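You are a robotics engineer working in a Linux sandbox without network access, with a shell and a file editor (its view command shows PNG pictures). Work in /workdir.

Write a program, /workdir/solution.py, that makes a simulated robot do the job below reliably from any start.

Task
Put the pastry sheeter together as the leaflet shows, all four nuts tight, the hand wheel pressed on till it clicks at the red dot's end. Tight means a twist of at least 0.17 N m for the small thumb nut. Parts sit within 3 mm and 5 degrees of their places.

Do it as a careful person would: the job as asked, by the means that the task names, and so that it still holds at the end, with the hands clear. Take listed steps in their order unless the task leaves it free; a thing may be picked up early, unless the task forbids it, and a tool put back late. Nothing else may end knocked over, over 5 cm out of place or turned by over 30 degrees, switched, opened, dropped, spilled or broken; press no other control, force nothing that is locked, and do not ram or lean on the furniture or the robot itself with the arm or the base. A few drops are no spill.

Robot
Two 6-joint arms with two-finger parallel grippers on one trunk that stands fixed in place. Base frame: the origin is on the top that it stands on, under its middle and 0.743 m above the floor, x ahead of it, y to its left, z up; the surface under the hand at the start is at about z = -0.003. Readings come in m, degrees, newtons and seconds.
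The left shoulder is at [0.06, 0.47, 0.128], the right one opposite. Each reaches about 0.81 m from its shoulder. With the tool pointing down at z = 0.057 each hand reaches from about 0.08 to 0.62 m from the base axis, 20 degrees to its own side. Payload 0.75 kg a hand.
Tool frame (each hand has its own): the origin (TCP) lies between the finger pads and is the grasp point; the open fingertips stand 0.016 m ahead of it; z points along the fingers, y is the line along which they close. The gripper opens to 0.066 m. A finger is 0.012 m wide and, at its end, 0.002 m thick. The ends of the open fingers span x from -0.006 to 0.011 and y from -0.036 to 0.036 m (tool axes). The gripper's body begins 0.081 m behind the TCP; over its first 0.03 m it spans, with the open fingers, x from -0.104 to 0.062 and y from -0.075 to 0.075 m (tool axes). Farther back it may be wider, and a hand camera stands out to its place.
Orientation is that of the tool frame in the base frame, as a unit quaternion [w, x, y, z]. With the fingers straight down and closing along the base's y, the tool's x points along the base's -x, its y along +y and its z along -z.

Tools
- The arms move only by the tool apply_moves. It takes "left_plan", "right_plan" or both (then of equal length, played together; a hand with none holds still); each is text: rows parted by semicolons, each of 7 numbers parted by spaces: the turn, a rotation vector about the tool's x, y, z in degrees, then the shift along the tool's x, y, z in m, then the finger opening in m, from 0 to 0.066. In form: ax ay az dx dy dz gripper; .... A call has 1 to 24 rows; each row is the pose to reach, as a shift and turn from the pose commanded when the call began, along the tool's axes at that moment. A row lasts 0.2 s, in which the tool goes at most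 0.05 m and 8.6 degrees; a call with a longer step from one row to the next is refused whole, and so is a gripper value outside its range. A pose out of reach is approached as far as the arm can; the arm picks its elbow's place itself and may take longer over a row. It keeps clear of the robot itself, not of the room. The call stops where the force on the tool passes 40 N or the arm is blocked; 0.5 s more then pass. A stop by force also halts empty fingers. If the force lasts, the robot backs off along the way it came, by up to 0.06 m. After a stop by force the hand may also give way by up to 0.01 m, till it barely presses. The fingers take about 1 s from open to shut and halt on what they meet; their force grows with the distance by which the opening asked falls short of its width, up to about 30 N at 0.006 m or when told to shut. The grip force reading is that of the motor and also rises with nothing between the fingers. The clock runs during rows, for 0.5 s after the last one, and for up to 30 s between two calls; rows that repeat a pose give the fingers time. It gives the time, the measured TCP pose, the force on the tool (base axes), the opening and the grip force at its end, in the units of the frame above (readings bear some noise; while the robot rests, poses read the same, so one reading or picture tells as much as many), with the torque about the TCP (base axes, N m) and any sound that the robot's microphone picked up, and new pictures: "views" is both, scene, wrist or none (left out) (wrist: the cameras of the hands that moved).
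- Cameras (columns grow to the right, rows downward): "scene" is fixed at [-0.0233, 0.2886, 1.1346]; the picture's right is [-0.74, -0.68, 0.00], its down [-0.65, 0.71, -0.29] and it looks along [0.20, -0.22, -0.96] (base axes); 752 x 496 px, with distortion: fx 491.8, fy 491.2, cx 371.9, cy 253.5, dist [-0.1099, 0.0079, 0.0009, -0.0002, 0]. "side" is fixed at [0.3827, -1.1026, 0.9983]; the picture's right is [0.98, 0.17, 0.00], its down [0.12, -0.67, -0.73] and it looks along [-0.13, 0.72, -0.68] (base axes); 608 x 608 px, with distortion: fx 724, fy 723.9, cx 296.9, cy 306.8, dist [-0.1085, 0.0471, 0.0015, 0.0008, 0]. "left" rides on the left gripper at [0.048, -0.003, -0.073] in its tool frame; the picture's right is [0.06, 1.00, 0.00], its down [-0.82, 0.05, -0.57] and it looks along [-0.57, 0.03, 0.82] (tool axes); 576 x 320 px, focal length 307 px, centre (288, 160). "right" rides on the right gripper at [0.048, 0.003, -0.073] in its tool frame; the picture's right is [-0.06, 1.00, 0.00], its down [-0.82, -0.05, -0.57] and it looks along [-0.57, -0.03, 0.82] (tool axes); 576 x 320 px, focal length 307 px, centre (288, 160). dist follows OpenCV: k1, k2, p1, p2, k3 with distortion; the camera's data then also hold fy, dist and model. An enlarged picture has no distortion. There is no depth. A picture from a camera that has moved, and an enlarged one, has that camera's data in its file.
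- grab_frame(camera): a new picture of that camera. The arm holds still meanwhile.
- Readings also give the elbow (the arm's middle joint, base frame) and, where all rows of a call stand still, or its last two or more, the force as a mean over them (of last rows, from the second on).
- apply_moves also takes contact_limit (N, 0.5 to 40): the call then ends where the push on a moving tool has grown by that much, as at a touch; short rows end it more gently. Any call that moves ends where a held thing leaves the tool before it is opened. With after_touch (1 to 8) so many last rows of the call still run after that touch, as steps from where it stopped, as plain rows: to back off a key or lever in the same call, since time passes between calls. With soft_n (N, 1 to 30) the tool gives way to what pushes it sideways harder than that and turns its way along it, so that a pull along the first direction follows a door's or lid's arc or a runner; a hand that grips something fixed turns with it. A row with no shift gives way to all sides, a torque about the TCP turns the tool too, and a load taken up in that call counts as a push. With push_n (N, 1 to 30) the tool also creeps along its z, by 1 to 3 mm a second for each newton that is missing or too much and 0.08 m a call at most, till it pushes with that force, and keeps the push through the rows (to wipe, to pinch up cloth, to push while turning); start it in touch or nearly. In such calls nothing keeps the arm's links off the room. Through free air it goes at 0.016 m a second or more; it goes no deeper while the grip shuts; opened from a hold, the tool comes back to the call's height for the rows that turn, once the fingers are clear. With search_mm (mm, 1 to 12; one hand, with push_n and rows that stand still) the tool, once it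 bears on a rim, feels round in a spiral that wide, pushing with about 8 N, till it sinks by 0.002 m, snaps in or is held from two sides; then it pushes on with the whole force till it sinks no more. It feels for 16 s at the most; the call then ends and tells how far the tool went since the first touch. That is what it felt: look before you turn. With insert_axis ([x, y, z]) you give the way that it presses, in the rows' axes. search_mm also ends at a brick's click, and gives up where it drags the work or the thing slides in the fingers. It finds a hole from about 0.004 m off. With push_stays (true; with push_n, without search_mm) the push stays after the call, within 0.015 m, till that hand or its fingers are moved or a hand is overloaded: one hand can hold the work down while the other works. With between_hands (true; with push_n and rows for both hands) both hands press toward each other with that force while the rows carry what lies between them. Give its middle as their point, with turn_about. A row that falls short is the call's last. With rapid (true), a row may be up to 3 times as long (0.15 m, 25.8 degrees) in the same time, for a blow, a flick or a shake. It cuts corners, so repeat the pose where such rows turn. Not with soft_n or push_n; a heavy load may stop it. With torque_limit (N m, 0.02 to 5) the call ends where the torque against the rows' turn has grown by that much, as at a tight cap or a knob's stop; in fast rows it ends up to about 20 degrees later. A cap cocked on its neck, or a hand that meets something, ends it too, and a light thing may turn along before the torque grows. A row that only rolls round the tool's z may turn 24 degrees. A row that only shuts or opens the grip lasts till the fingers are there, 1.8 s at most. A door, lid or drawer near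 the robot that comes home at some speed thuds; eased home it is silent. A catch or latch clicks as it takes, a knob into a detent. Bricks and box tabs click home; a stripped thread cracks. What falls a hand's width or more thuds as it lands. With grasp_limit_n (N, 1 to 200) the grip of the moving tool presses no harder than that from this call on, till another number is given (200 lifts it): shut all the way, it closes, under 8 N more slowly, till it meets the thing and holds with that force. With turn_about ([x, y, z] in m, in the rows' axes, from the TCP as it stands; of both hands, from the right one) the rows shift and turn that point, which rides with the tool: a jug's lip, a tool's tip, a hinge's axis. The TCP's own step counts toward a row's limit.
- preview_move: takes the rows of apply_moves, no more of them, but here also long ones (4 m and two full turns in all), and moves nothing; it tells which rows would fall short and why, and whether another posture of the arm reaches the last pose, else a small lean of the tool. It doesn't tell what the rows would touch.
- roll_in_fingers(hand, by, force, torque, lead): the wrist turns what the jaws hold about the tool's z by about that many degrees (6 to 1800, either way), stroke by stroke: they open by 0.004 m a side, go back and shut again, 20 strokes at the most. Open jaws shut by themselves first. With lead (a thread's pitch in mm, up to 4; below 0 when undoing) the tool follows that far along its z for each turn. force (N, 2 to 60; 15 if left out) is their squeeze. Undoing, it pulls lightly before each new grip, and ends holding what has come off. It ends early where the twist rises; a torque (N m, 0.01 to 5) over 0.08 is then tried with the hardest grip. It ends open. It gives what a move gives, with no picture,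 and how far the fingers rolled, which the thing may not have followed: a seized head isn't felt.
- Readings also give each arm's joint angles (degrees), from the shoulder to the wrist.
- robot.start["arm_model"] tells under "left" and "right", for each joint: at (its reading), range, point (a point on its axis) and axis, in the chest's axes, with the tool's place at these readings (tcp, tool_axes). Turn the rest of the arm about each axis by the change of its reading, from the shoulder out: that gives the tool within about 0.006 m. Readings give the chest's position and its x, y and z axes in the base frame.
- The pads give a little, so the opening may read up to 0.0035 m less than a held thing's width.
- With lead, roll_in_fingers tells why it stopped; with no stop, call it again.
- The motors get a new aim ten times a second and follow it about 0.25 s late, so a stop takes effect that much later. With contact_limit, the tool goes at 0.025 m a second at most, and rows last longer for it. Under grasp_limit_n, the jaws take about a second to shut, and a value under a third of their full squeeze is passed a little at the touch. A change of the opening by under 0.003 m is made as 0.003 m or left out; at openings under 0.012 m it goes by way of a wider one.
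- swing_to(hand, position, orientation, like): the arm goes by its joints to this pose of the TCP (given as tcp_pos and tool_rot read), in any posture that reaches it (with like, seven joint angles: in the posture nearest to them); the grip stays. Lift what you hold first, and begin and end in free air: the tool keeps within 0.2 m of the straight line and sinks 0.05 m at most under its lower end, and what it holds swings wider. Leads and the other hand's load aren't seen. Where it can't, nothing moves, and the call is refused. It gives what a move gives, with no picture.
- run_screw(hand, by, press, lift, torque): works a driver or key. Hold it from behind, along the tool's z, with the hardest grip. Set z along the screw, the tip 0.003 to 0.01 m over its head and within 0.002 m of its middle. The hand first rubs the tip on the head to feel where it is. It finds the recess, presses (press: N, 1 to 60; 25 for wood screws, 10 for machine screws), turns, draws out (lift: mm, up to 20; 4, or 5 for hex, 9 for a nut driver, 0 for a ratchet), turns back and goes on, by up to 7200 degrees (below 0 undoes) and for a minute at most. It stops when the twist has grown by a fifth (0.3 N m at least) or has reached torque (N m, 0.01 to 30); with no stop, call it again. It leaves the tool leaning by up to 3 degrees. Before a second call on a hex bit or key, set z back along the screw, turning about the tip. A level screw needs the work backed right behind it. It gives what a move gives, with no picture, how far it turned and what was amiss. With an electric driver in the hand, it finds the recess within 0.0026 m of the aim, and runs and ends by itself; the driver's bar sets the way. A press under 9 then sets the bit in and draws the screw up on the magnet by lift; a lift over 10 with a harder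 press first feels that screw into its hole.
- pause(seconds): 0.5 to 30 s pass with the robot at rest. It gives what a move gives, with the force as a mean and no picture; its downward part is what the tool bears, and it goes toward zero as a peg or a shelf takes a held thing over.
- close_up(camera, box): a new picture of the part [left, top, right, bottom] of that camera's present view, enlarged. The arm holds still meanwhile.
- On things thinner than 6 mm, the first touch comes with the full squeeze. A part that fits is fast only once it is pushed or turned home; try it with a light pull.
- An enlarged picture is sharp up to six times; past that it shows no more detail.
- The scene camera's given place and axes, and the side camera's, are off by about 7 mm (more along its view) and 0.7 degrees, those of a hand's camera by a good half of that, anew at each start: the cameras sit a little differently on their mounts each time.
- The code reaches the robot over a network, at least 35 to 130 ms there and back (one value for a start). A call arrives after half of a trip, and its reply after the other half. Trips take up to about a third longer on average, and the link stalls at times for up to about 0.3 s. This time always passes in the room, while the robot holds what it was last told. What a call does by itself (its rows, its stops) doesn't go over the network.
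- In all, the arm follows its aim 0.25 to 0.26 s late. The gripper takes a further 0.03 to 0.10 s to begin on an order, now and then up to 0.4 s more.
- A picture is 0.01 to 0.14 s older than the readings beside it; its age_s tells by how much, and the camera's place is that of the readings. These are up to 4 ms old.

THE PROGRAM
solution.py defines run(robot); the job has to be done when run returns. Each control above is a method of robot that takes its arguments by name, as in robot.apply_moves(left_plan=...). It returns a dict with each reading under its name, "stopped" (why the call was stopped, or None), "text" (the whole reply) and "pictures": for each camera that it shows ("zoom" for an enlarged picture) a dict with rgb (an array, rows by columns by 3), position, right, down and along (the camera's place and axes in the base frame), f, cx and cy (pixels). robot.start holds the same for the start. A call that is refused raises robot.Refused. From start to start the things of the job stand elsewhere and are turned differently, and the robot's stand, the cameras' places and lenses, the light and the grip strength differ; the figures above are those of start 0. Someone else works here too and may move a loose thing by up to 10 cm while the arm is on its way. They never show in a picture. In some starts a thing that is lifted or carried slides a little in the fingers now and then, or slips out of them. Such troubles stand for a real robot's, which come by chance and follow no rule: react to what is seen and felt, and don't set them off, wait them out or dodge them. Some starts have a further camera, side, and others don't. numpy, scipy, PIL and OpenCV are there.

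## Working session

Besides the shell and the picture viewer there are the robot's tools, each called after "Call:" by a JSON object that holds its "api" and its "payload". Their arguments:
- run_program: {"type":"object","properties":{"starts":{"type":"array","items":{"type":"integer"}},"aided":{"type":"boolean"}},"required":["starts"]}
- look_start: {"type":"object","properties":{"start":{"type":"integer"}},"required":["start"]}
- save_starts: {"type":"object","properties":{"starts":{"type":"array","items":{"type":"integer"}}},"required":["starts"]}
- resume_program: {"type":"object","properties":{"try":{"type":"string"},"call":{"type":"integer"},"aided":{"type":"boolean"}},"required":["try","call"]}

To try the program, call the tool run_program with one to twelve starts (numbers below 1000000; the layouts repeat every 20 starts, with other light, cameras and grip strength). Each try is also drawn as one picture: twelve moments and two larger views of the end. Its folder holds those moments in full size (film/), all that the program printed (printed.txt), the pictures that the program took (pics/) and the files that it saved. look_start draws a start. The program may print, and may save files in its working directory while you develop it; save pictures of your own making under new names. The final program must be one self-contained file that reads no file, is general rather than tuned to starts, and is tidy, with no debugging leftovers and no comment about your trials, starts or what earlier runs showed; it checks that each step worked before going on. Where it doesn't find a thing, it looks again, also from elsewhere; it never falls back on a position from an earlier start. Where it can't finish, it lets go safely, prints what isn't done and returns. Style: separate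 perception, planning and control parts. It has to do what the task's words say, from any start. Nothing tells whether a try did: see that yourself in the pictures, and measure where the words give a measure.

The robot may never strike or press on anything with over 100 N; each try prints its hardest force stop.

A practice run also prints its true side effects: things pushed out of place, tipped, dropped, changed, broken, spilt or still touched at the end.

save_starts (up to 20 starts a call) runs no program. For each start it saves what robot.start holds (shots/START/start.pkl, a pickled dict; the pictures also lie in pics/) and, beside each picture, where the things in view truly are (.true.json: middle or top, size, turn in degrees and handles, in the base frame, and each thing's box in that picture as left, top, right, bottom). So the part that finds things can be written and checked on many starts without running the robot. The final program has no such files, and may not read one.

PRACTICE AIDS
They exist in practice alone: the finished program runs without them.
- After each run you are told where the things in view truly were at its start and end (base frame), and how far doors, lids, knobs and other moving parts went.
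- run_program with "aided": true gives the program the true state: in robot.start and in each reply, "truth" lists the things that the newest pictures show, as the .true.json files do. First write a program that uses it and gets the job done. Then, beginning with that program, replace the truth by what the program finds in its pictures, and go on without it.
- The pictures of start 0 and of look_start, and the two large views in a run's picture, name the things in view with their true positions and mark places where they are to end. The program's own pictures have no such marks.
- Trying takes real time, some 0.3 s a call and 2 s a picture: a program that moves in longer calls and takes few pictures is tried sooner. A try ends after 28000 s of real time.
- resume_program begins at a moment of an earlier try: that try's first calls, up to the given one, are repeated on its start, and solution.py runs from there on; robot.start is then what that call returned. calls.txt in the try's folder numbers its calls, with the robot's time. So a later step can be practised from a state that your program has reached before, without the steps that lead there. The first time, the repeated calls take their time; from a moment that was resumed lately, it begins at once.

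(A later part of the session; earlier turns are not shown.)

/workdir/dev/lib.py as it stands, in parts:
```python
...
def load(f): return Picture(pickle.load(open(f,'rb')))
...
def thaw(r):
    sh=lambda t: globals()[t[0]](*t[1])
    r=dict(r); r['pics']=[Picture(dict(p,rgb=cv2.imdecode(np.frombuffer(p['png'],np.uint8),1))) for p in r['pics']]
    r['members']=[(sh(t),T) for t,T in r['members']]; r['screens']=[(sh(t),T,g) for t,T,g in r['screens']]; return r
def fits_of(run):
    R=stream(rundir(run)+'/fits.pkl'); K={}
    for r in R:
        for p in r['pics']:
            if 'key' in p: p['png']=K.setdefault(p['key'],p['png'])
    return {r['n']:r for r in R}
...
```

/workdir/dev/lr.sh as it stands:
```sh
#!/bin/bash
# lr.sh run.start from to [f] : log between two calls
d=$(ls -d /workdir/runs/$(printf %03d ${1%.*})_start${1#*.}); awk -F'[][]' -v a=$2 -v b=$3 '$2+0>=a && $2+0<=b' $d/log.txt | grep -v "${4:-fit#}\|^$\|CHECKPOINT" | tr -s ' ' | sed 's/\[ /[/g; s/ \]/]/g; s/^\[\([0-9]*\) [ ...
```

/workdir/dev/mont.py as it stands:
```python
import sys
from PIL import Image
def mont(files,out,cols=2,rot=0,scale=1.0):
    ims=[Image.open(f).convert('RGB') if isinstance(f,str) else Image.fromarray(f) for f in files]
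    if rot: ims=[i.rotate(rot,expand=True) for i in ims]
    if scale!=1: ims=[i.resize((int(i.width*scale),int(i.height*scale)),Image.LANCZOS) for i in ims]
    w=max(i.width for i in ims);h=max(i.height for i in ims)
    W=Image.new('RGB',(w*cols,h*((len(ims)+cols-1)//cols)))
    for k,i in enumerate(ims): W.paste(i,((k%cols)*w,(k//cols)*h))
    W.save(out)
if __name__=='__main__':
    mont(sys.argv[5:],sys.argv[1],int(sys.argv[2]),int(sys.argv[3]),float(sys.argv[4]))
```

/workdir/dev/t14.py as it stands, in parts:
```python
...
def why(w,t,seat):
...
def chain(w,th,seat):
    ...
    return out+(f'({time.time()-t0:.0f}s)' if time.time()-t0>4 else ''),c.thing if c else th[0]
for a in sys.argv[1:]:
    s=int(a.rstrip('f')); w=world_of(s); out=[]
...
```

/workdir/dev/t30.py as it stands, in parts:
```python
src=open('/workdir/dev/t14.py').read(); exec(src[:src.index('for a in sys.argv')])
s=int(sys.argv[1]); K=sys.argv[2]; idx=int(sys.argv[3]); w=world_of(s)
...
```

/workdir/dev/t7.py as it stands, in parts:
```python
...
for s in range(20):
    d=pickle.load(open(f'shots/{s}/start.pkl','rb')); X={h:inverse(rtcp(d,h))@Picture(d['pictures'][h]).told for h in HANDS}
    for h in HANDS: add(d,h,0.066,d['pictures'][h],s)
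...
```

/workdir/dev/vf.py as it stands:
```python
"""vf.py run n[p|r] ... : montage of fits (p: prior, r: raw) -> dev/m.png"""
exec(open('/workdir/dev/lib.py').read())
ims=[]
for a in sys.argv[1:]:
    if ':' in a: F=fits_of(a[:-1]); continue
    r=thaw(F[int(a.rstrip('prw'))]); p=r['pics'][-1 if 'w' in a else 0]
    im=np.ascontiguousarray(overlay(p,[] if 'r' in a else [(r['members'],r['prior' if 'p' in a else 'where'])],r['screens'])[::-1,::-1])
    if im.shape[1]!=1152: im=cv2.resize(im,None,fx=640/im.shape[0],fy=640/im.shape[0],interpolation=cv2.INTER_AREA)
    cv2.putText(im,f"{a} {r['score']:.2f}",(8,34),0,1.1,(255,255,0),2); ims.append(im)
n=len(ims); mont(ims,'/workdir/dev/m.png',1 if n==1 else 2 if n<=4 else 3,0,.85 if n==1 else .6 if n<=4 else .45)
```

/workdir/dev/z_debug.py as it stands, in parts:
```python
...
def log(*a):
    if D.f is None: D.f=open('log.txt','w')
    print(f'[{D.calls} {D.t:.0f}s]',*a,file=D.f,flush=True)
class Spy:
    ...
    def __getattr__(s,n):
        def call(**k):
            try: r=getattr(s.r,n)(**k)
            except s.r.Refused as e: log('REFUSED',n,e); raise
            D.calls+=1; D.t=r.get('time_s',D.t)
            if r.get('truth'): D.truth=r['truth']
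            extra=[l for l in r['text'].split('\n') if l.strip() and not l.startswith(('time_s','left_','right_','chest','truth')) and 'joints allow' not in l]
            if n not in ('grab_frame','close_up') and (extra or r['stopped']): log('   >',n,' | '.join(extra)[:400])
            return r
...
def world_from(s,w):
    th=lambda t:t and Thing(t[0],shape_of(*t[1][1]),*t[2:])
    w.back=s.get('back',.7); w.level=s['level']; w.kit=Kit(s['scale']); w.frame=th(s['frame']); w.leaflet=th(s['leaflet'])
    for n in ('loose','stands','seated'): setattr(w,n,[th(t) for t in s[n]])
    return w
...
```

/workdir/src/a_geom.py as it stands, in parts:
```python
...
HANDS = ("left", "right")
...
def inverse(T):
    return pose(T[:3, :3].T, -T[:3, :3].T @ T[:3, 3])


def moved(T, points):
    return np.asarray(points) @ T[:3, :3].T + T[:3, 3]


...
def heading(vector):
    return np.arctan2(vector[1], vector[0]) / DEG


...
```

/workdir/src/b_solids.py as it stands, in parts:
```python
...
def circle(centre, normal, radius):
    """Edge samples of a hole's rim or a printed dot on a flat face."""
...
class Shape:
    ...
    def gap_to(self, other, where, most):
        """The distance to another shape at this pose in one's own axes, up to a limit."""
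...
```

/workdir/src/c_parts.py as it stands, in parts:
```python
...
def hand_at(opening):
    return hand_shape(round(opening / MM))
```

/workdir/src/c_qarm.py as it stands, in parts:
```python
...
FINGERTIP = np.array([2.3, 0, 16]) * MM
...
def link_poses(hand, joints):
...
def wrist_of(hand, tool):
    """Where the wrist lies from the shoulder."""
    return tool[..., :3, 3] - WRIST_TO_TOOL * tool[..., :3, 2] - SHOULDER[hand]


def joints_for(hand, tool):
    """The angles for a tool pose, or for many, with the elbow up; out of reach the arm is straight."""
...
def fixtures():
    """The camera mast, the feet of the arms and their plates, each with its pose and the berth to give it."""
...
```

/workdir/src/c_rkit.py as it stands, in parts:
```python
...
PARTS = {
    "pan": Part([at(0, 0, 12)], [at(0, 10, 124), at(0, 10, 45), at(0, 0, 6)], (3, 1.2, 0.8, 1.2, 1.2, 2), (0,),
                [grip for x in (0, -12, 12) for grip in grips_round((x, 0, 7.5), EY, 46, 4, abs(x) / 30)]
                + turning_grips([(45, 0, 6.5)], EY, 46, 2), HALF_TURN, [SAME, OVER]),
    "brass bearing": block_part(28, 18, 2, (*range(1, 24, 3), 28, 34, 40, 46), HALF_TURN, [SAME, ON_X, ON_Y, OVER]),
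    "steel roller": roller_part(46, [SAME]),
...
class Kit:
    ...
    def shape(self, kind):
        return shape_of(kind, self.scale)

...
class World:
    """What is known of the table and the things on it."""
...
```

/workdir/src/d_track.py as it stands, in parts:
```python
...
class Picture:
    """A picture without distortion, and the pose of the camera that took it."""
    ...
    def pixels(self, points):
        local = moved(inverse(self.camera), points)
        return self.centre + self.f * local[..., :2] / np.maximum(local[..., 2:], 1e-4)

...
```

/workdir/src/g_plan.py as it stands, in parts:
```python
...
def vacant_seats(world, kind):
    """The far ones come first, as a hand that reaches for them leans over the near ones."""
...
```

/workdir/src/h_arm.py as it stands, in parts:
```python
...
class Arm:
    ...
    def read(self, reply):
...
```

```bash
cd /workdir; cat > dev/t31.py <<'E'
exec(open('/workdir/dev/lib.py').read())
def state(a,label):
    r,s=a.split('.'); f=open(f'/workdir/runs/{int(r):03d}_start{s}/states.pkl','rb')
    while True:
        x=pickle.load(f)
        if x[1].split()[0]==label: return x[2]
def tool_at(a,n,hand):
    r=thaw(fits_of(a)[n]); return r['pics'][0].camera@inverse(state(a,'survey')['arms'][hand][0]['mount']),r
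if __name__=='__main__' and len(sys.argv)>1:
  for x in sys.argv[1:]:
    a,n,hand=x.split(':'); hand={'l':'left','r':'right'}[hand]; T,r=tool_at(a,int(n),hand); j=joints_for(hand,T); L=link_poses(hand,j)
    print(x,'j',j.round(),'elbow',(L[2][:3,3]*1e3).round(),'wrist',(L[4][:3,3]*1e3).round(),'tcp',(T[:3,3]*1e3).round(),'far',np.linalg.norm(wrist_of(hand,T)).round(4),'hand',round(1e3*hand_at(.04).gap_to(fixtures()[0][0],inverse(T),.2)))
E
python3 dev/t31.py 44.34:221:l 44.32:768:l 44.32:766:l 44.32:764:l; ls runs/044_start34/film | head -20; grep -h "leant on" runs/*/log.txt | sed 's/.*\(the [a-z]* [a-z ]* leant\).*/\1/' | sort | uniq -c;  grep -c "leant on" runs/*/log.txt | grep -v ":0"; python3 dev/vf.py 44.31: 782 44.32: 768
```

```text
44.34:221:l j [ 95.  42.  67. -22.  47.  44.] elbow [ 40. 226. 312.] wrist [ 18. -57. 215.] tcp [  65. -147.   43.] far 0.5356 hand 17
44.32:768:l j [28. 58. 32. -0. 86.  7.] elbow [311. 334. 239.] wrist [574. 191. 241.] tcp [589. 184.  42.] far 0.5959 hand 200
44.32:766:l j [28. 57. 32. -0. 85.  7.] elbow [311. 334. 239.] wrist [574. 191. 240.] tcp [590. 183.  41.] far 0.5957 hand 200
44.32:764:l j [28. 57. 31.  0. 88.  7.] elbow [310. 335. 240.] wrist [574. 192. 251.] tcp [587. 185.  52.] far 0.5971 hand 200
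00_0s.png
01_61s.png
02_109s.png
03_177s.png
04_252s.png
05_360s.png
06_474s.png
07_692s.png
08_810s.png
09_999s.png
10_1168s.png
11_1229s.png
     15 the left forearm leant
      5 the left upper arm leant
runs/013_start20/log.txt:1
runs/013_start23/log.txt:2
runs/044_start29/log.txt:1
runs/044_start33/log.txt:1
runs/044_start34/log.txt:15
```

View /workdir/dev/m.png

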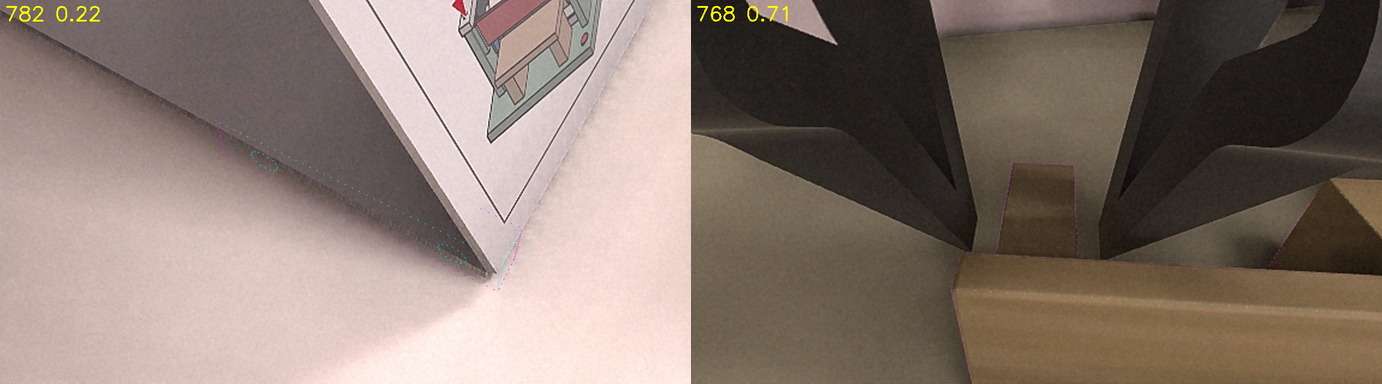

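```bash
cd /workdir; python3 - <<'E'
import sys; sys.argv=sys.argv[:1]
exec(open('dev/t31.py').read())
L=open('runs/044_start32/log.txt').read()
for lo,hi,hand in ((840,856,'left'),(718,735,'left'),(282,299,'right')):
    print(re.findall(r'PLAN.*',L[:L.index(f'[{hi} ')])[-1])
    for c,n in re.findall(r'\[(\d+) \d+s\]    fit#(\d+)',L):
        if lo<=int(c)<=hi:
            T,r=tool_at('44.32',int(n),hand); print(c,(moved(inverse(r['where'])@T,FINGERTIP)*1e3/state('44.32','survey')['world']['scale']).round(1),np.linalg.norm(wrist_of(hand,T)).round(4),joints_for(hand,T).round(1))
E
dev/lr.sh 44.32 280 299 | cut -c1-200; grep "leant" runs/044_start29/log.txt runs/044_start33/log.txt | cut -c1-70
```

```text
PLAN pick up: board left lean 5 drop 0 span 0 at [0.58 0.14 0.02] 0.8s
842 [ 45.4 -45.1  31.6] 0.5951 [28.9 53.4 32.8 -0.8 88.5  7.8]
844 [ 45.4 -40.2  32.1] 0.5965 [28.7 54.5 31.4 -0.3 89.7  7.3]
846 [ 45.9 -11.5  22.3] 0.5975 [28.5 57.9 30.3  0.  88.4  7.2]
848 [ 46.1 -16.9  20.3] 0.5971 [28.4 57.2 30.7  0.  87.7  7.4]
850 [46.4 -5.8 15.7] 0.597 [28.5 58.2 30.9 -0.2 86.5  7.4]
852 [46.2 -6.1 15.1] 0.5957 [28.5 57.5 32.2 -0.1 85.3  7.2]
854 [45.7 -7.2 15.3] 0.5972 [28.5 58.2 30.6 -0.1 86.6  7.3]
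856 [45.8 -6.6 16.3] 0.5959 [28.4 57.5 32.1 -0.  85.8  7.2]
PLAN pick up: board left lean 22 drop 0 span 0 at [ 0.66  0.27 -0.  ] 1.5s
721 [-7.2  0.  89.7] 0.5649 [19.3 42.2 53.6 -2.  61.3  5.4]
723 [-5.  -0.3 79.7] 0.5646 [19.3 43.1 53.7 -1.9 60.3  5.5]
725 [-2.9 -1.1 51.5] 0.5629 [19.3 45.1 54.6 -2.  58.   5.6]
727 [-1.6 -1.1 54.6] 0.5667 [19.4 45.9 52.6 -2.1 59.7  5.8]
729 [ 1.   0.9 41.2] 0.5661 [19.1 46.9 53.  -2.  58.5  5.5]
731 [-0.3  0.9 40.1] 0.5634 [19.2 46.4 54.4 -2.  57.3  5.5]
733 [ 0.5  0.9 39.8] 0.5643 [19.1 46.6 53.9 -2.  57.5  5.5]
735 [ 2.4  0.7 47.9] 0.5638 [19.1 45.8 54.2 -1.9 57.1  5.5]
PLAN pick up: brass bearing right lean 0 drop 0 span 0 at [ 0.39 -0.4  -0.  ] 0.7s
282 [ -5.5 159.6 117.3] 0.2341 [ 81.6 -30.2 145.8  18.3  20.  -26.9]
282 [ -5.5 159.1 117.4] 0.2341 [ 81.6 -30.2 145.8  18.3  20.  -26.9]
287 [ 1.   0.  51.4] 0.3688 [ 12.4   5.8 116.2  -0.   58.1  29.6]
289 [-0.4  0.4 44.1] 0.3657 [ 12.1   6.4 117.    0.3  56.7  29. ]
291 [-0.2 -1.5 20.1] 0.3599 [ 12.2   9.2 118.3  -0.   52.6  29.4]
293 [-1.4  0.1  7.5] 0.3544 [ 12.2  10.2 119.6  -0.2  50.1  29.2]
295 [-0.   1.   6.3] 0.355 [ 12.3  10.5 119.5   0.2  50.2  29.4]
297 [ 1.1 -3.5  9.2] 0.3561 [ 12.1  10.2 119.2   0.1  49.8  29. ]
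299 [-1.8  3.6  6.8] 0.3535 [ 12.3  10.2 119.9  -0.1  50.4  29.5]
282 SEATED brass bearing [.2 .1 .1 -.4 .2 -.3] s=.59 ok=1 T[.1 -0 -.2 0]
283 PLAN pick up: brass bearing right lean 0 drop 0 span 0 at [.39 -.4 -0] .7s
299 SETBACK the hand does not get to the brass bearing
runs/044_start29/log.txt:[410 594s]    > apply_moves the left upper ar
runs/044_start33/log.txt:[1518 2153s]    > apply_moves the left upper 
```

```bash
cd /workdir; grep -v "fit#" runs/044_start33/log.txt | grep -A14 -B3 "^\[1518 .*leant" | cut -c1-260; grep -v "fit#" runs/044_start29/log.txt | grep -A1 -B1 "leant" | cut -c1-160; python3 - <<'E'
import sys; sys.argv=sys.argv[:1]
exec(open('dev/t31.py').read())
for s in range(28,36):
    f=open(f'runs/044_start{s}/states.pkl','rb')
    try:
        while 1: x=pickle.load(f)
    except EOFError: pass
    print(s,*[x[2]['arms'][h][1]['factors'][:,2].round(2) for h in HANDS],x[2]['arms']['left'][1]['factors'][1:3,3].round(3))
E
```

```text
[1499 2119s] PLAN pick up: nut right lean 0 drop 0 span 0 at [ 0.35 -0.36 -0.  ] 0.2s
[1514 2142s]  PICKED nut w=23.4/24.3 off [ 0.2 -0.5 -0.  -0.6 -0.1  0.1]
[1514 2142s] PLAN seat: nut right lean 0 drop 0 span 145 at [-0.09 -0.03  0.13] 0.1s
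[1518 2153s]    > apply_moves the left upper arm leant on something, up to 24 N | stops so far: 1 | stopped in row 9 (left hand): the arm was blocked (upper arm on something outside); the commanded pose is now the measured one
[1518 2153s] SETBACK the arm was stopped on its way
[1519 2154s]    > apply_moves stops so far: 1
[1520 2155s]    > swing_to stops so far: 1
[1521 2157s]    > apply_moves stops so far: 1
[1522 2163s]    > apply_moves stops so far: 1
[1523 2164s]    > apply_moves stops so far: 1
[1533 2187s]    > apply_moves stops so far: 1
[1535 2190s]    > apply_moves stops so far: 1
[1537 2194s]    > apply_moves stops so far: 1
[1539 2197s]    > apply_moves stops so far: 1
[1540 2197s] SETBACK the frame is nowhere to be seen
[1541 2202s]    > apply_moves stops so far: 1
[1551 2227s]    > apply_moves stops so far: 1
[1553 2231s]    > apply_moves stops so far: 1
[409 588s]  IDENT pan [-66.  12.] NO
[410 594s]    > apply_moves the left upper arm leant on something, up to 11 N
[418 603s]  IDENT pan [ 472. -198.] NO
28 [0.25 0.1  0.25 0.13 0.04 0.29] [0.23 0.15 0.16 0.09 0.1  0.37] [0.08 0.08]
29 [0.28 0.1  0.24 0.12 0.17 0.33] [0.25 0.12 0.2  0.09 0.08 0.27] [0.09 0.08]
30 [0.3  0.18 0.2  0.12 0.06 0.24] [0.35 0.19 0.22 0.11 0.08 0.33] [0.07 0.07]
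31 [0.24 0.15 0.19 0.09 0.1  0.32] [0.33 0.12 0.23 0.09 0.09 0.26] [0.07 0.07]
32 [0.28 0.18 0.2  0.09 0.12 0.24] [0.4  0.12 0.22 0.15 0.09 0.35] [0.07 0.07]
33 [0.24 0.12 0.2  0.11 0.11 0.27] [0.23 0.14 0.24 0.11 0.07 0.33] [0.09 0.07]
34 [0.3  0.13 0.19 0.09 0.1  0.31] [0.29 0.21 0.19 0.13 0.11 0.37] [0.08 0.07]
35 [0.33 0.15 0.15 0.15 0.04 0.35] [0.33 0.13 0.17 0.1  0.11 0.24] [0.08 0.06]
```

```bash
cd /workdir; ls runs/044_start33/pics | grep -i "side\|scene" | head -3; ls runs/044_start33/film; python3 -c "
import cv2,numpy as np,glob
a=cv2.imread('start0/pics/000_side.png'); b=cv2.imread(sorted(glob.glob('runs/044_start33/film/*'))[6]); print(a.shape,b.shape)
b=cv2.resize(b,(int(b.shape[1]*608/b.shape[0]),608))
cv2.imwrite('dev/m.png',cv2.resize(np.hstack([a,b]),None,fx=.8,fy=.8,interpolation=cv2.INTER_AREA))"
```

```text
000_scene.json
000_scene.png
000_side.json
00_0s.png
01_87s.png
02_190s.png
03_391s.png
04_747s.png
05_1026s.png
06_1558s.png
07_2134s.png
08_2426s.png
09_2698s.png
10_2992s.png
11_3446s.png
(608, 608, 3) (400, 640, 3)
```

View /workdir/dev/m.png

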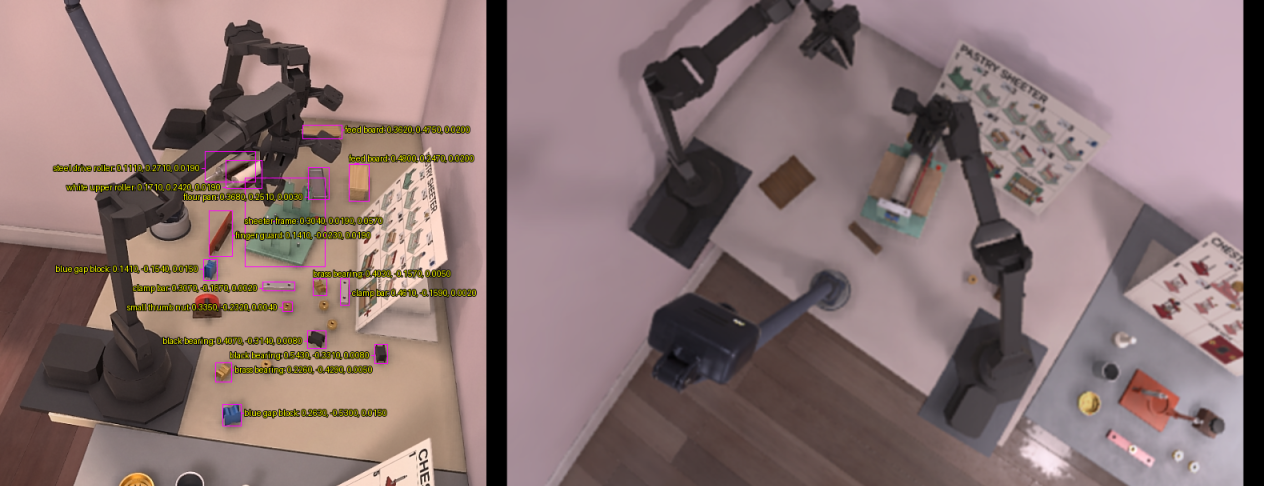

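```bash
cd /workdir; python3 - <<'E'
exec(open('dev/lib.py').read())
L=pickle.load(open('dev/leaflets.pkl','rb'))
print(' '.join(f"{s}:{L[s][1][0,3]*1e3:.0f},{L[s][1][1,3]*1e3:.0f},{heading(L[s][1][:3,0]):.1f}" for s in range(20)))
E
grep "fit#" runs/044_start33/log.txt | grep -E "^\[15([2-8][0-9]) " | cut -c1-110 | sed 's/  */ /g' | head -24
```

```text
0:471,-54,1.2 1:528,-123,-3.7 2:427,-33,-0.2 3:531,-73,0.1 4:507,-94,3.4 5:412,-196,-5.7 6:468,-206,-5.7 7:493,-77,-1.6 8:526,-42,-1.9 9:514,-77,2.2 10:494,-157,-4.5 11:489,-56,-0.9 12:494,-155,-6.3 13:497,-173,-3.4 14:512,-110,-5.0 15:467,-145,-6.3 16:517,-141,-1.1 17:530,-86,-6.2 18:531,-72,1.8 19:527,-136,-6.5
[1534 2187s] fit#1252 frame s=0.25/0.24 n=848 st=5.3 [-1.64 -2.94 1.76 37.96 0.64 14.59]
[1536 2190s] fit#1253 frame s=0.28/0.25 n=507 st=2.5 [-0.32 -2.84 0.72 17.27 2.25 -0.89]
[1538 2194s] fit#1254 frame s=0.13/0.15 n=482 st=3.2 [ -2.43 -0.48 1.58 -9.05 -16.68 -12.82]
[1540 2197s] fit#1255 frame s=0.19/0.19 n=384 st=2.8 [ 0.51 2.29 1.47 -15.85 12.16 -1.09]
[1552 2227s] fit#1256 frame s=0.20/0.19 n=1028 st=1.0 [-0.52 -0.76 0.47 0.37 -0.98 3.43]
[1554 2231s] fit#1257 frame s=0.24/0.22 n=417 st=4.2 [ 0.57 -4.78 0.15 31.04 -4.29 10.91]
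[1556 2234s] fit#1258 frame s=0.17/0.19 n=503 st=3.4 [ -1.47 -0.99 2.18 -10.78 -13.1 -5.85]
[1558 2238s] fit#1259 frame s=0.17/0.17 n=412 st=2.6 [ -1.15 -0.21 -0.96 -0.23 -18.11 9.83]
[1570 2268s] fit#1260 frame s=0.18/0.17 n=1027 st=0.9 [-0.51 -0.11 0.27 -0.61 -0.66 4.42]
[1572 2271s] fit#1261 frame s=0.29/0.22 n=466 st=3.9 [-0.22 -1.84 -0.43 30.94 1.43 -0.08]
[1574 2276s] fit#1262 frame s=0.32/0.37 n=235 st=3.5 [ -0.7 -0.03 -0.03 14.29 6.35 -13.26]
[1576 2279s] fit#1263 frame s=0.27/0.32 n=367 st=2.8 [-0.59 -0.75 -0.15 2.48 -6.89 -1.85]
[1579 2286s] fit#1264 nut s=0.78/0.91 n=71 st=0.2 [-0.16 0.04 0. -0.12 -0.02 0.08]
[1582 2292s] fit#1265 frame s=0.21/0.28 n=1184 st=1.4 [ 0.15 0.12 -0.3 -2.89 -2.52 1.03]
```

```bash
cd /workdir; python3 dev/vf.py 44.33: 1252p 1256p; cat src/e_find.py | sed -n 60,180p
```

```text
    for corners, own in zip(shape.corners, shape.colours):
        corners = moved(where, corners)
        if colour in (None, own) and moved(inverse(picture.camera), corners)[:, 2].min() > 0.01:
            cv2.fillConvexPoly(mask, cv2.convexHull(picture.pixels(corners).astype(np.int32)), 1)
    return mask


def colour_agreement(picture, shades, shape, where, screens=()):
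    """From 0 to 1: has the picture the shape's main colour where the shape stands?"""
    mask = cv2.erode(silhouette(picture, shape, where, shape.colours[0]), None) > 0
    for screen, T, _ in screens:
        mask &= silhouette(picture, screen, T) == 0
    if mask.sum() < 20:
        return 0.0
    return float(likeness(np.median(shades[mask], 0), shape.colours[0]) ** 0.12)


class Search:
    """Looks for things in a plan view; what has been found is ruled out for the next."""

    def __init__(self, view, level):
        self.view, self.level, self.shades = view, level, hues(view)
        self.grain = (view.camera[2, 3] - level) / view.f
        self.taken = ~view.seen

    def rule_out(self, shape, where):
        self.taken |= silhouette(self.view, shape, where) > 0

    def share_hidden(self, point):
        """How much of the table round a point could not be searched."""
        offsets = np.array(list(itertools.product(*[np.linspace(-0.1, 0.1, 9)] * 2, [0])))
        pixels = self.view.pixels(point + offsets)
        columns, rows = pixels[self.view.holds(pixels)].astype(int).T
        return 1 - np.count_nonzero(~self.taken[rows, columns]) / len(pixels)

    def share_in_view(self, shape, where):
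        return self.view.holds(self.view.pixels(moved(where, shape.edges[::5, :3]))).mean()

    def presence(self, colour, cell):
        """For each cell of pixels, whether there is something of this colour near it."""
        shades = cv2.blur(self.shades, (3, 3))[cell // 2::cell, cell // 2::cell]
        like = likeness(shades, colour) * ~self.taken[cell // 2::cell, cell // 2::cell]
        like = cv2.dilate(like, np.ones((5, 5), np.uint8))
        return (like > 0.08) * like ** 0.12

    def laid_at(self, shape, lie, pixel):
        middle = moved(lie, shape.middle)
        return shift(self.view.on_level(pixel, self.level + middle[2]) - middle) @ lie

    def grounded(self, where, lie):
        """A fitted pose, slid along its sight line till it lies level on the table."""
        place = self.view.on_level(self.view.pixels(where[:3, 3]), self.level + lie[2, 3])
        return levelled(pose(where[:3, :3], place), shift(self.level * EZ) @ lie)

    def rough_poses(self, members, lies, count):
        """Slides the drawing of each way to lie over the view, piece by piece, as the
        perspective changes from one piece to the next."""
        view, shape = self.view, members[0][0]
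        cell = int(np.clip(round(shape.radius / self.grain / 15), 2, 10))
        height = np.ptp(moved(lies[0], np.vstack(shape.corners))[:, 2])
        steps = int(np.clip(2 * view.f * self.grain / height, 12, 50))
        field = np.pad(view.edge_field(cell), ((0, 0), (steps, steps), (steps, steps)))
        presence = np.pad(self.presence(shape.colours[0], cell), steps)
        scores, ways = np.zeros(presence.shape), np.zeros(presence.shape, int)
        unsearched = presence > 0
        while unsearched.any():
            density = cv2.blur(unsearched.astype(np.float32), (2 * steps + 1,) * 2)
            density += 0.01 * cv2.blur(density, (steps | 1,) * 2)
            column, row = cv2.minMaxLoc(density[steps:-steps, steps:-steps])[3]
            piece = np.s_[row:row + 2 * steps + 1, column:column + 2 * steps + 1]
            for way, lie in enumerate(lies):
                where = self.laid_at(shape, lie, cell * (np.array([column, row]) + 0.5))
                points, tangents, rim = visible_edges(view, members, where)
                pixels, normals = drawn(view, where, points, tangents)
                keep = thinned(pixels, normals, 2 * cell)
                worth = worth_of(normals[keep], rim[keep])
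                local = slide(field, cell, steps, pixels[keep], normals[keep], worth)
                local *= presence[piece] * self.share_in_view(shape, where)
                ways[piece][local > scores[piece]] = way
                scores[piece] = np.maximum(scores[piece], local)
            unsearched[piece] = False
        for _ in range(count):
            _, score, _, peak = cv2.minMaxLoc(scores)
            if score > 0:
                cv2.circle(scores, peak, 4, 0, -1)
                yield self.laid_at(shape, lies[ways[peak[::-1]]], cell * (np.array(peak) - steps + 0.5))

    def find(self, members, lies, count=1):
        """The fits of a model that lies on the table in one of the given ways, best first."""
        shape, fits = members[0][0], []
        for where in self.rough_poses(members, lies, 5 + 5 * count):
            doubt = carried(pose(where[:3, :3].T), spread((1, 1, 5), 4)) + depth_doubt(self.view, where)
            reaches = (12, 6, 3, 2) if shape.radius > 0.12 else (6, 4, 3, 2)
            fit = fit_edges([self.view], members, where, doubt, reaches=reaches)
            covered = silhouette(self.view, shape, fit.where) > 0
            if covered.any() and self.taken[covered].mean() < 0.5:
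                fit.score *= colour_agreement(self.view, self.shades, shape, fit.where)
                fit.score *= self.share_in_view(shape, fit.where)
                fits.append(fit)
        kept = []
        for fit in sorted(fits, key=lambda fit: -fit.score):
            pixel = self.view.pixels(moved(fit.where, shape.middle))
            if all(np.linalg.norm(pixel - other) * self.grain > 0.6 * shape.radius for _, other in kept):
                kept.append((fit, pixel))
        return [fit for fit, _ in kept]

    def find_with_size(self, kind, lies):
        """Finds a thing of unknown size; gives the score, the size and the pose.

        A model that fits above or below the table is too small or too large by as much."""
        fits = [(fit, size) for size in (0.94, 1.0, 1.06)
                for fit in self.find([(shape_of(kind, size), SAME)], lies, 0)]
        if not fits:
            return 0.0, None, None
        fit, size = max(fits, key=lambda entry: entry[0].score)
        eye = self.view.camera[:3, 3]
        growth = (eye[2] - self.level) / (eye[2] - fit.where[2, 3])
        place = eye + growth * (fit.where[:3, 3] - eye)
        return fit.score, round(size * growth, 3), shift(place) @ turn(EZ, heading(fit.where[:3, 0]))
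```

View /workdir/dev/m.png

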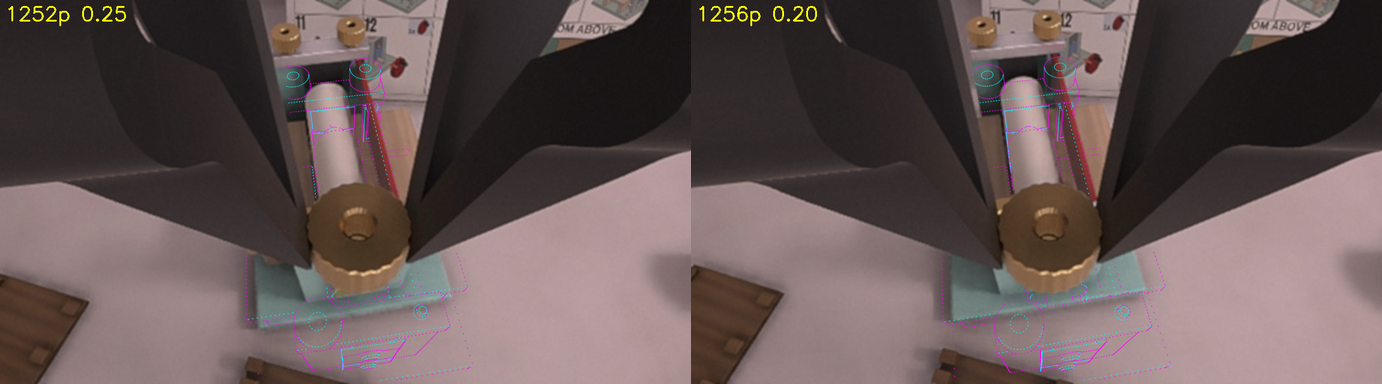

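```bash
cd /workdir; for s in 28 30 31 32 33 34 35; do grep -B1 "WATCH" runs/044_start$s/log.txt | grep "frame s=" | sed 's/.* s=\([0-9.]*\).*/\1/' | sort -n | head -3 | tr '\n' ' '; echo -n "| "; done; echo; dev/lr.sh 44.28 1445 1483 | cut -c1-200 | sed 's/slip/s/'; dev/lr.sh 44.33 1770 1800 | cut -c1-200; for s in 30 35; do grep -v "fit#" runs/044_start$s/log.txt | grep -B3 -A1 PRESSED | cut -c1-150; done
```

```text
0.44 0.44 0.45 | 0.44 0.45 0.45 | 0.45 0.47 0.47 | 0.46 0.48 0.48 | 0.43 0.47 0.49 | 0.47 0.48 0.50 | 0.40 0.41 0.43 | 
1447 z=47 err [-.3 -.7 -.7 3.2 -1.8 1.5] F [4 3 -3] s [-1.3 .8 -3.3] 
1450 z=47 err [-.1 -1 -1 6.3 -2.5 .4] F [7 4 -3] s [-1 .8 -3.6] 
1472 > apply_moves stops so far: 1 | stopped in row 2 (right hand): the arm was blocked; the commanded pose is now the measured one
1472 PRESSED right -1N clicks 0 F [-2 -1 1]
1473 > apply_moves stops so far: 1
1474 > apply_moves stops so far: 1
1475 > apply_moves stops so far: 1
1475 SEATED wheel [0 0 0 2.5 0 0] s=.53 ok=0 
1476 > swing_to stops so far: 1
1477 > apply_moves stops so far: 1
1478 > apply_moves stops so far: 1
1479 > apply_moves stops so far: 1
1482 RELOOK wheel [25.1 -6.3 12.3 -3 5.9 -9.8]
1482 SETBACK the hand does not get to where it should press
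1483 > apply_moves stops so far: 1
1770 > apply_moves stops so far: 1
1771 > apply_moves stops so far: 1
1772 > apply_moves stops so far: 1
1773 > apply_moves stops so far: 1
1774 > apply_moves stops so far: 1
1775 > apply_moves stops so far: 1
1776 > apply_moves stops so far: 1
1777 > apply_moves stops so far: 1
1778 > apply_moves stops so far: 1
1779 > apply_moves stops so far: 1
1780 > apply_moves stops so far: 1
1781 > apply_moves stops so far: 1
1782 > apply_moves stops so far: 1
1782 PRESSED right 33N clicks 0 F [32 10 5]
1783 > apply_moves stops so far: 1
1784 > apply_moves stops so far: 1
1785 > apply_moves stops so far: 1
1785 SEATED wheel [0 0 0 2.5 0 0] s=.56 ok=0 
1786 > apply_moves stops so far: 1
1787 > apply_moves stops so far: 1
1788 > apply_moves stops so far: 1
1792 > apply_moves stops so far: 1
1793 > apply_moves stops so far: 1
1797 > apply_moves stops so far: 1
1800 SETBACK the wheel is not in its place
[1612 2734s]   z=50 err [ 0.2 -0.1  0.2  2.4  0.7 -0.8] F [-1 -5 -1] slip [-1.3  1.6 -1.7] 
[1615 2736s]   z=50 err [ 0.1 -0.1  0.   1.8  1.4 -1.2] F [-2 -4  0] slip [-1.2  1.7 -1.7] 
[1622 2744s]    > apply_moves heard: snap
[1622 2744s]  PRESSED right 21N clicks 1 F [ -2. -21.   6.]
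[1625 2749s]  SEATED wheel [0. 0. 0. 0. 0. 0.] s=0.59 ok=1 
[1457 2365s]   z=47 err [ 0.   0.2  0.3  0.6 -0.5 -0.5] F [-1  2  0] slip [ 0.1  0.9 -1.7] 
[1460 2367s]   z=47 err [ 0.1  0.2  0.3  2.  -0.8 -0.9] F [-1  4  0] slip [ 0.2  1.1 -1.8] 
[1465 2373s]    > apply_moves heard: snap
[1465 2373s]  PRESSED left 18N clicks 1 F [-6. 18. 10.]
[1468 2378s]  SEATED wheel [0. 0. 0. 0. 0. 0.] s=0.56 ok=1 
```

```bash
cd /workdir; sed -i "s/'chest','truth'))/'chest','truth','stops so far'))/" dev/z_debug.py; sed -i '/> [a-z_]* stops so far: [0-9]*$/d' runs/044*/log.txt;  dev/lr.sh 44.33 1735 1770 | cut -c1-200 | tail -4; grep "fit#" runs/044_start28/log.txt | grep -E "^\[(1450|1482|1500) " | awk '{print $1,$3,$4,$5}' | tr '\n' ' '; echo; grep "fit#" runs/044_start33/log.txt | grep -E "^\[(17[6-9].|1800) " | tail -19| awk '{print $1,$3,$4,$5}' | tr '\n' ' '
```

```text
1755 z=49 err [-0 .1 -.5 -.5 -1.4 -1] F [-7 -4 -2] slip [1 .7 -2.1] 
1758 z=49 err [-.1 .2 0 -.1 -.8 -1.1] F [-7 -5 -1] slip [1 .7 -2.2] 
1761 z=49 err [-.3 -.1 -.3 2 -1.7 -1.4] F [6 5 -1] slip [1 .7 -2.3] 
1764 z=49 err [.3 -.5 -.9 1.9 -.9 -1.1] F [7 5 0] slip [1.8 .4 -1.9] 
[1450 fit#1221 wheel s=0.52/0.54 [1450 fit#1222 wheel s=0.56/0.56 [1450 fit#1223 wheel s=0.57/0.46 [1450 fit#1224 wheel s=0.54/0.56 [1450 fit#1225 wheel s=0.53/0.54 [1450 fit#1226 wheel s=0.58/0.58 [1450 fit#1227 wheel s=0.53/0.53 [1482 fit#1229 wheel s=0.45/0.41 [1482 fit#1230 wheel s=0.46/0.34 [1482 fit#1231 wheel s=0.40/0.30 [1482 fit#1232 wheel s=0.16/0.09 
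[1764 fit#1417 wheel s=0.56/0.68 [1764 fit#1418 wheel s=0.55/0.66 [1764 fit#1419 wheel s=0.66/0.78 [1764 fit#1420 wheel s=0.56/0.67 [1790 fit#1421 frame s=0.49/0.42 [1791 fit#1422 wheel s=0.21/0.18 [1791 fit#1423 wheel s=0.22/0.21 [1791 fit#1424 wheel s=0.25/0.13 [1791 fit#1425 wheel s=0.23/0.22 [1795 fit#1426 frame s=0.58/0.57 [1796 fit#1427 wheel s=0.00/0.00 [1796 fit#1428 wheel s=0.00/0.00 [1796 fit#1429 wheel s=0.00/0.00 [1796 fit#1430 wheel s=0.25/0.00 [1799 fit#1431 frame s=0.49/0.41 [1800 fit#1432 wheel s=0.17/0.02 [1800 fit#1433 wheel s=0.20/0.02 [1800 fit#1434 wheel s=0.18/0.08 [1800 fit#1435 wheel s=0.21/0.14 
```

```bash
cd /workdir; python3 dev/vf.py 44.28: 1221 1223 1229r 44.33: 1420 1422p 1432p
```

```text
(no output)
```

View /workdir/dev/m.png

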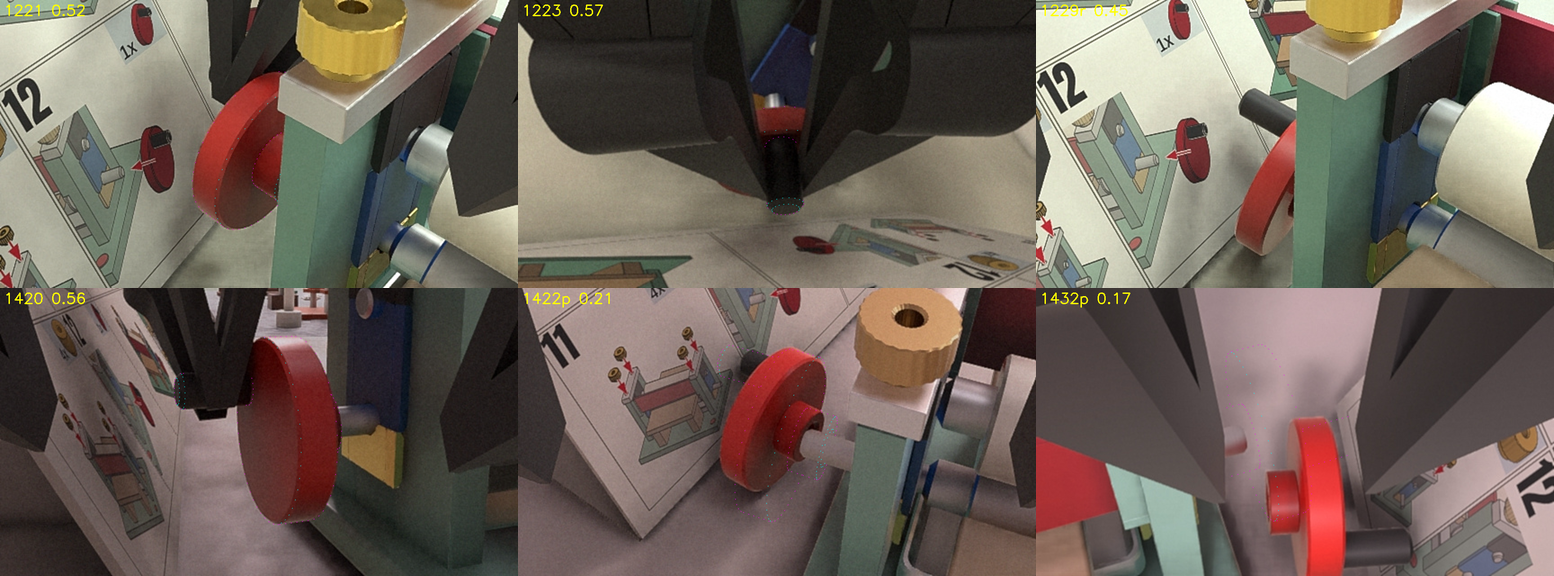

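```bash
cd /workdir; cat > dev/t32.py <<'E'
src=open('/workdir/dev/t14.py').read(); exec(src[:src.index('for a in sys.argv')])
def state(a,label):
    r,s=a.split('.'); f=open(f'/workdir/runs/{int(r):03d}_start{s}/states.pkl','rb')
    while True:
        x=pickle.load(f)
        if x[1].split()[0]==label: return x[2]
w=world_from(state(sys.argv[1],sys.argv[2])['world'],World()); kind=[k for k in PARTS if k.startswith(sys.argv[3])][0]
th=[t for t in w.loose if t.kind==kind]; seat=vacant_seats(w,kind)[0]; print('back',round(w.back,3),'scale',w.kit.scale,'leaf',w.leaflet.shape.tag[1][1] if hasattr(w.leaflet.shape,'tag') else '',(w.leaflet.where[:3,3]*1e3).round(),round(heading(w.leaflet.where[:3,0]),1))
why(w,th[0],seat); print(chain(w,th,seat)[0])
E
python3 dev/t32.py 44.34 10 boa; grep "fit#" runs/044_start31/log.txt | grep -E "^\[(81[0-9]) " | awk '{print $1,$5}' | tr '\n' ' '; python3 dev/t29.py 44 | tail -14 | cut -c1-200
```

```text
back 0.704 scale 0.974 leaf  [ 514. -104.   -9.] -4.9
    board [653. 188.] PICK 6 -2back-l25 -3back-l25 -8back-l36 -10back-l36 | SEAT [383.  72.] -7 29 2white-l12 2white-l12 2white-l14 2white-l14
    board [653. 188.] PICK 6 -2back-l25 -3back-l25 -8back-l36 -10back-l36 | SEAT [383.  72.] -7 29 2white-l12 2white-l12 2white-l14 2white-l14
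NONE
[813 s=0.59/0.55 [813 s=0.74/0.62 [813 s=0.65/0.44 [813 s=0.74/0.62 [816 s=0.26/0.21 [816 s=0.22/0.21 [816 s=0.11/0.05 [816 s=0.22/0.22 white roller TRUE 65/62 65/63 66/60 68/68 68/69 69/59 69/68 FALSE
board TRUE 46/51 49/47 55/58 58/54 60/64 62/64 64/70 FALSE
pan TRUE 45/49 49/51 54/53 54/58 68/61 68/68 70/60 FALSE
guard TRUE 71/74 71/79 78/86 80/86 80/93 85/83 85/89 FALSE
wheel TRUE 48/62 52/61 53/66 54/55 55/67 55/72 57/66 FALSE
blue block TRUE 58/57 61/63 61/63 61/65 62/61 63/66 65/63 FALSE
nut TRUE 45/60 57/63 57/65 59/47 59/60 62/68 62/70 FALSE
brass bearing TRUE 58/43 58/54 60/58 63/62 63/62 64/66 66/68 FALSE
black bearing TRUE 63/62 64/58 65/70 66/66 67/73 67/78 68/80 FALSE
bar TRUE 39/55 46/61 58/52 60/45 61/44 63/50 67/43 FALSE
```

```bash
cd /workdir; python3 - <<'E'
exec(open('dev/lib.py').read())
L=pickle.load(open('dev/leaflets.pkl','rb')); ims=[]
for s in (0,9,13,14,15,19):
    st=pickle.load(open(f'shots/{s}/start.pkl','rb')); p=Picture(st['pictures']['scene']); lv=L[s][1][2,3]
    xs,ys=np.meshgrid(np.arange(.85,-.15,-.003),np.arange(.75,-.72,-.003),indexing='ij')
    px=p.pixels(np.c_[xs.ravel(),ys.ravel(),np.full(xs.size,lv)]).reshape(*xs.shape,2).astype(np.float32)
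    im=cv2.remap(p.rgb,px[...,0]-.5,px[...,1]-.5,cv2.INTER_LINEAR).copy()
    f=lambda x,y:(int((.75-y)/.003),int((.85-x)/.003))
    for x in np.arange(-.1,.8,.05):
        for y in (-.6,.6): cv2.circle(im,f(x,y),1,(0,255,255),-1)
    for y in np.arange(-.6,.8,.05): cv2.circle(im,f(*moved(L[s][1],np.array([.19,y,0]))[:2]),1,(255,255,0),-1)
    cv2.putText(im,str(s),(5,20),0,.7,(255,255,0),2); ims.append(im)
cv2.imwrite('dev/m.png',np.vstack([np.hstack(ims[:3]),np.hstack(ims[3:])])[...,::-1])
E
```

```text
(no output)
```

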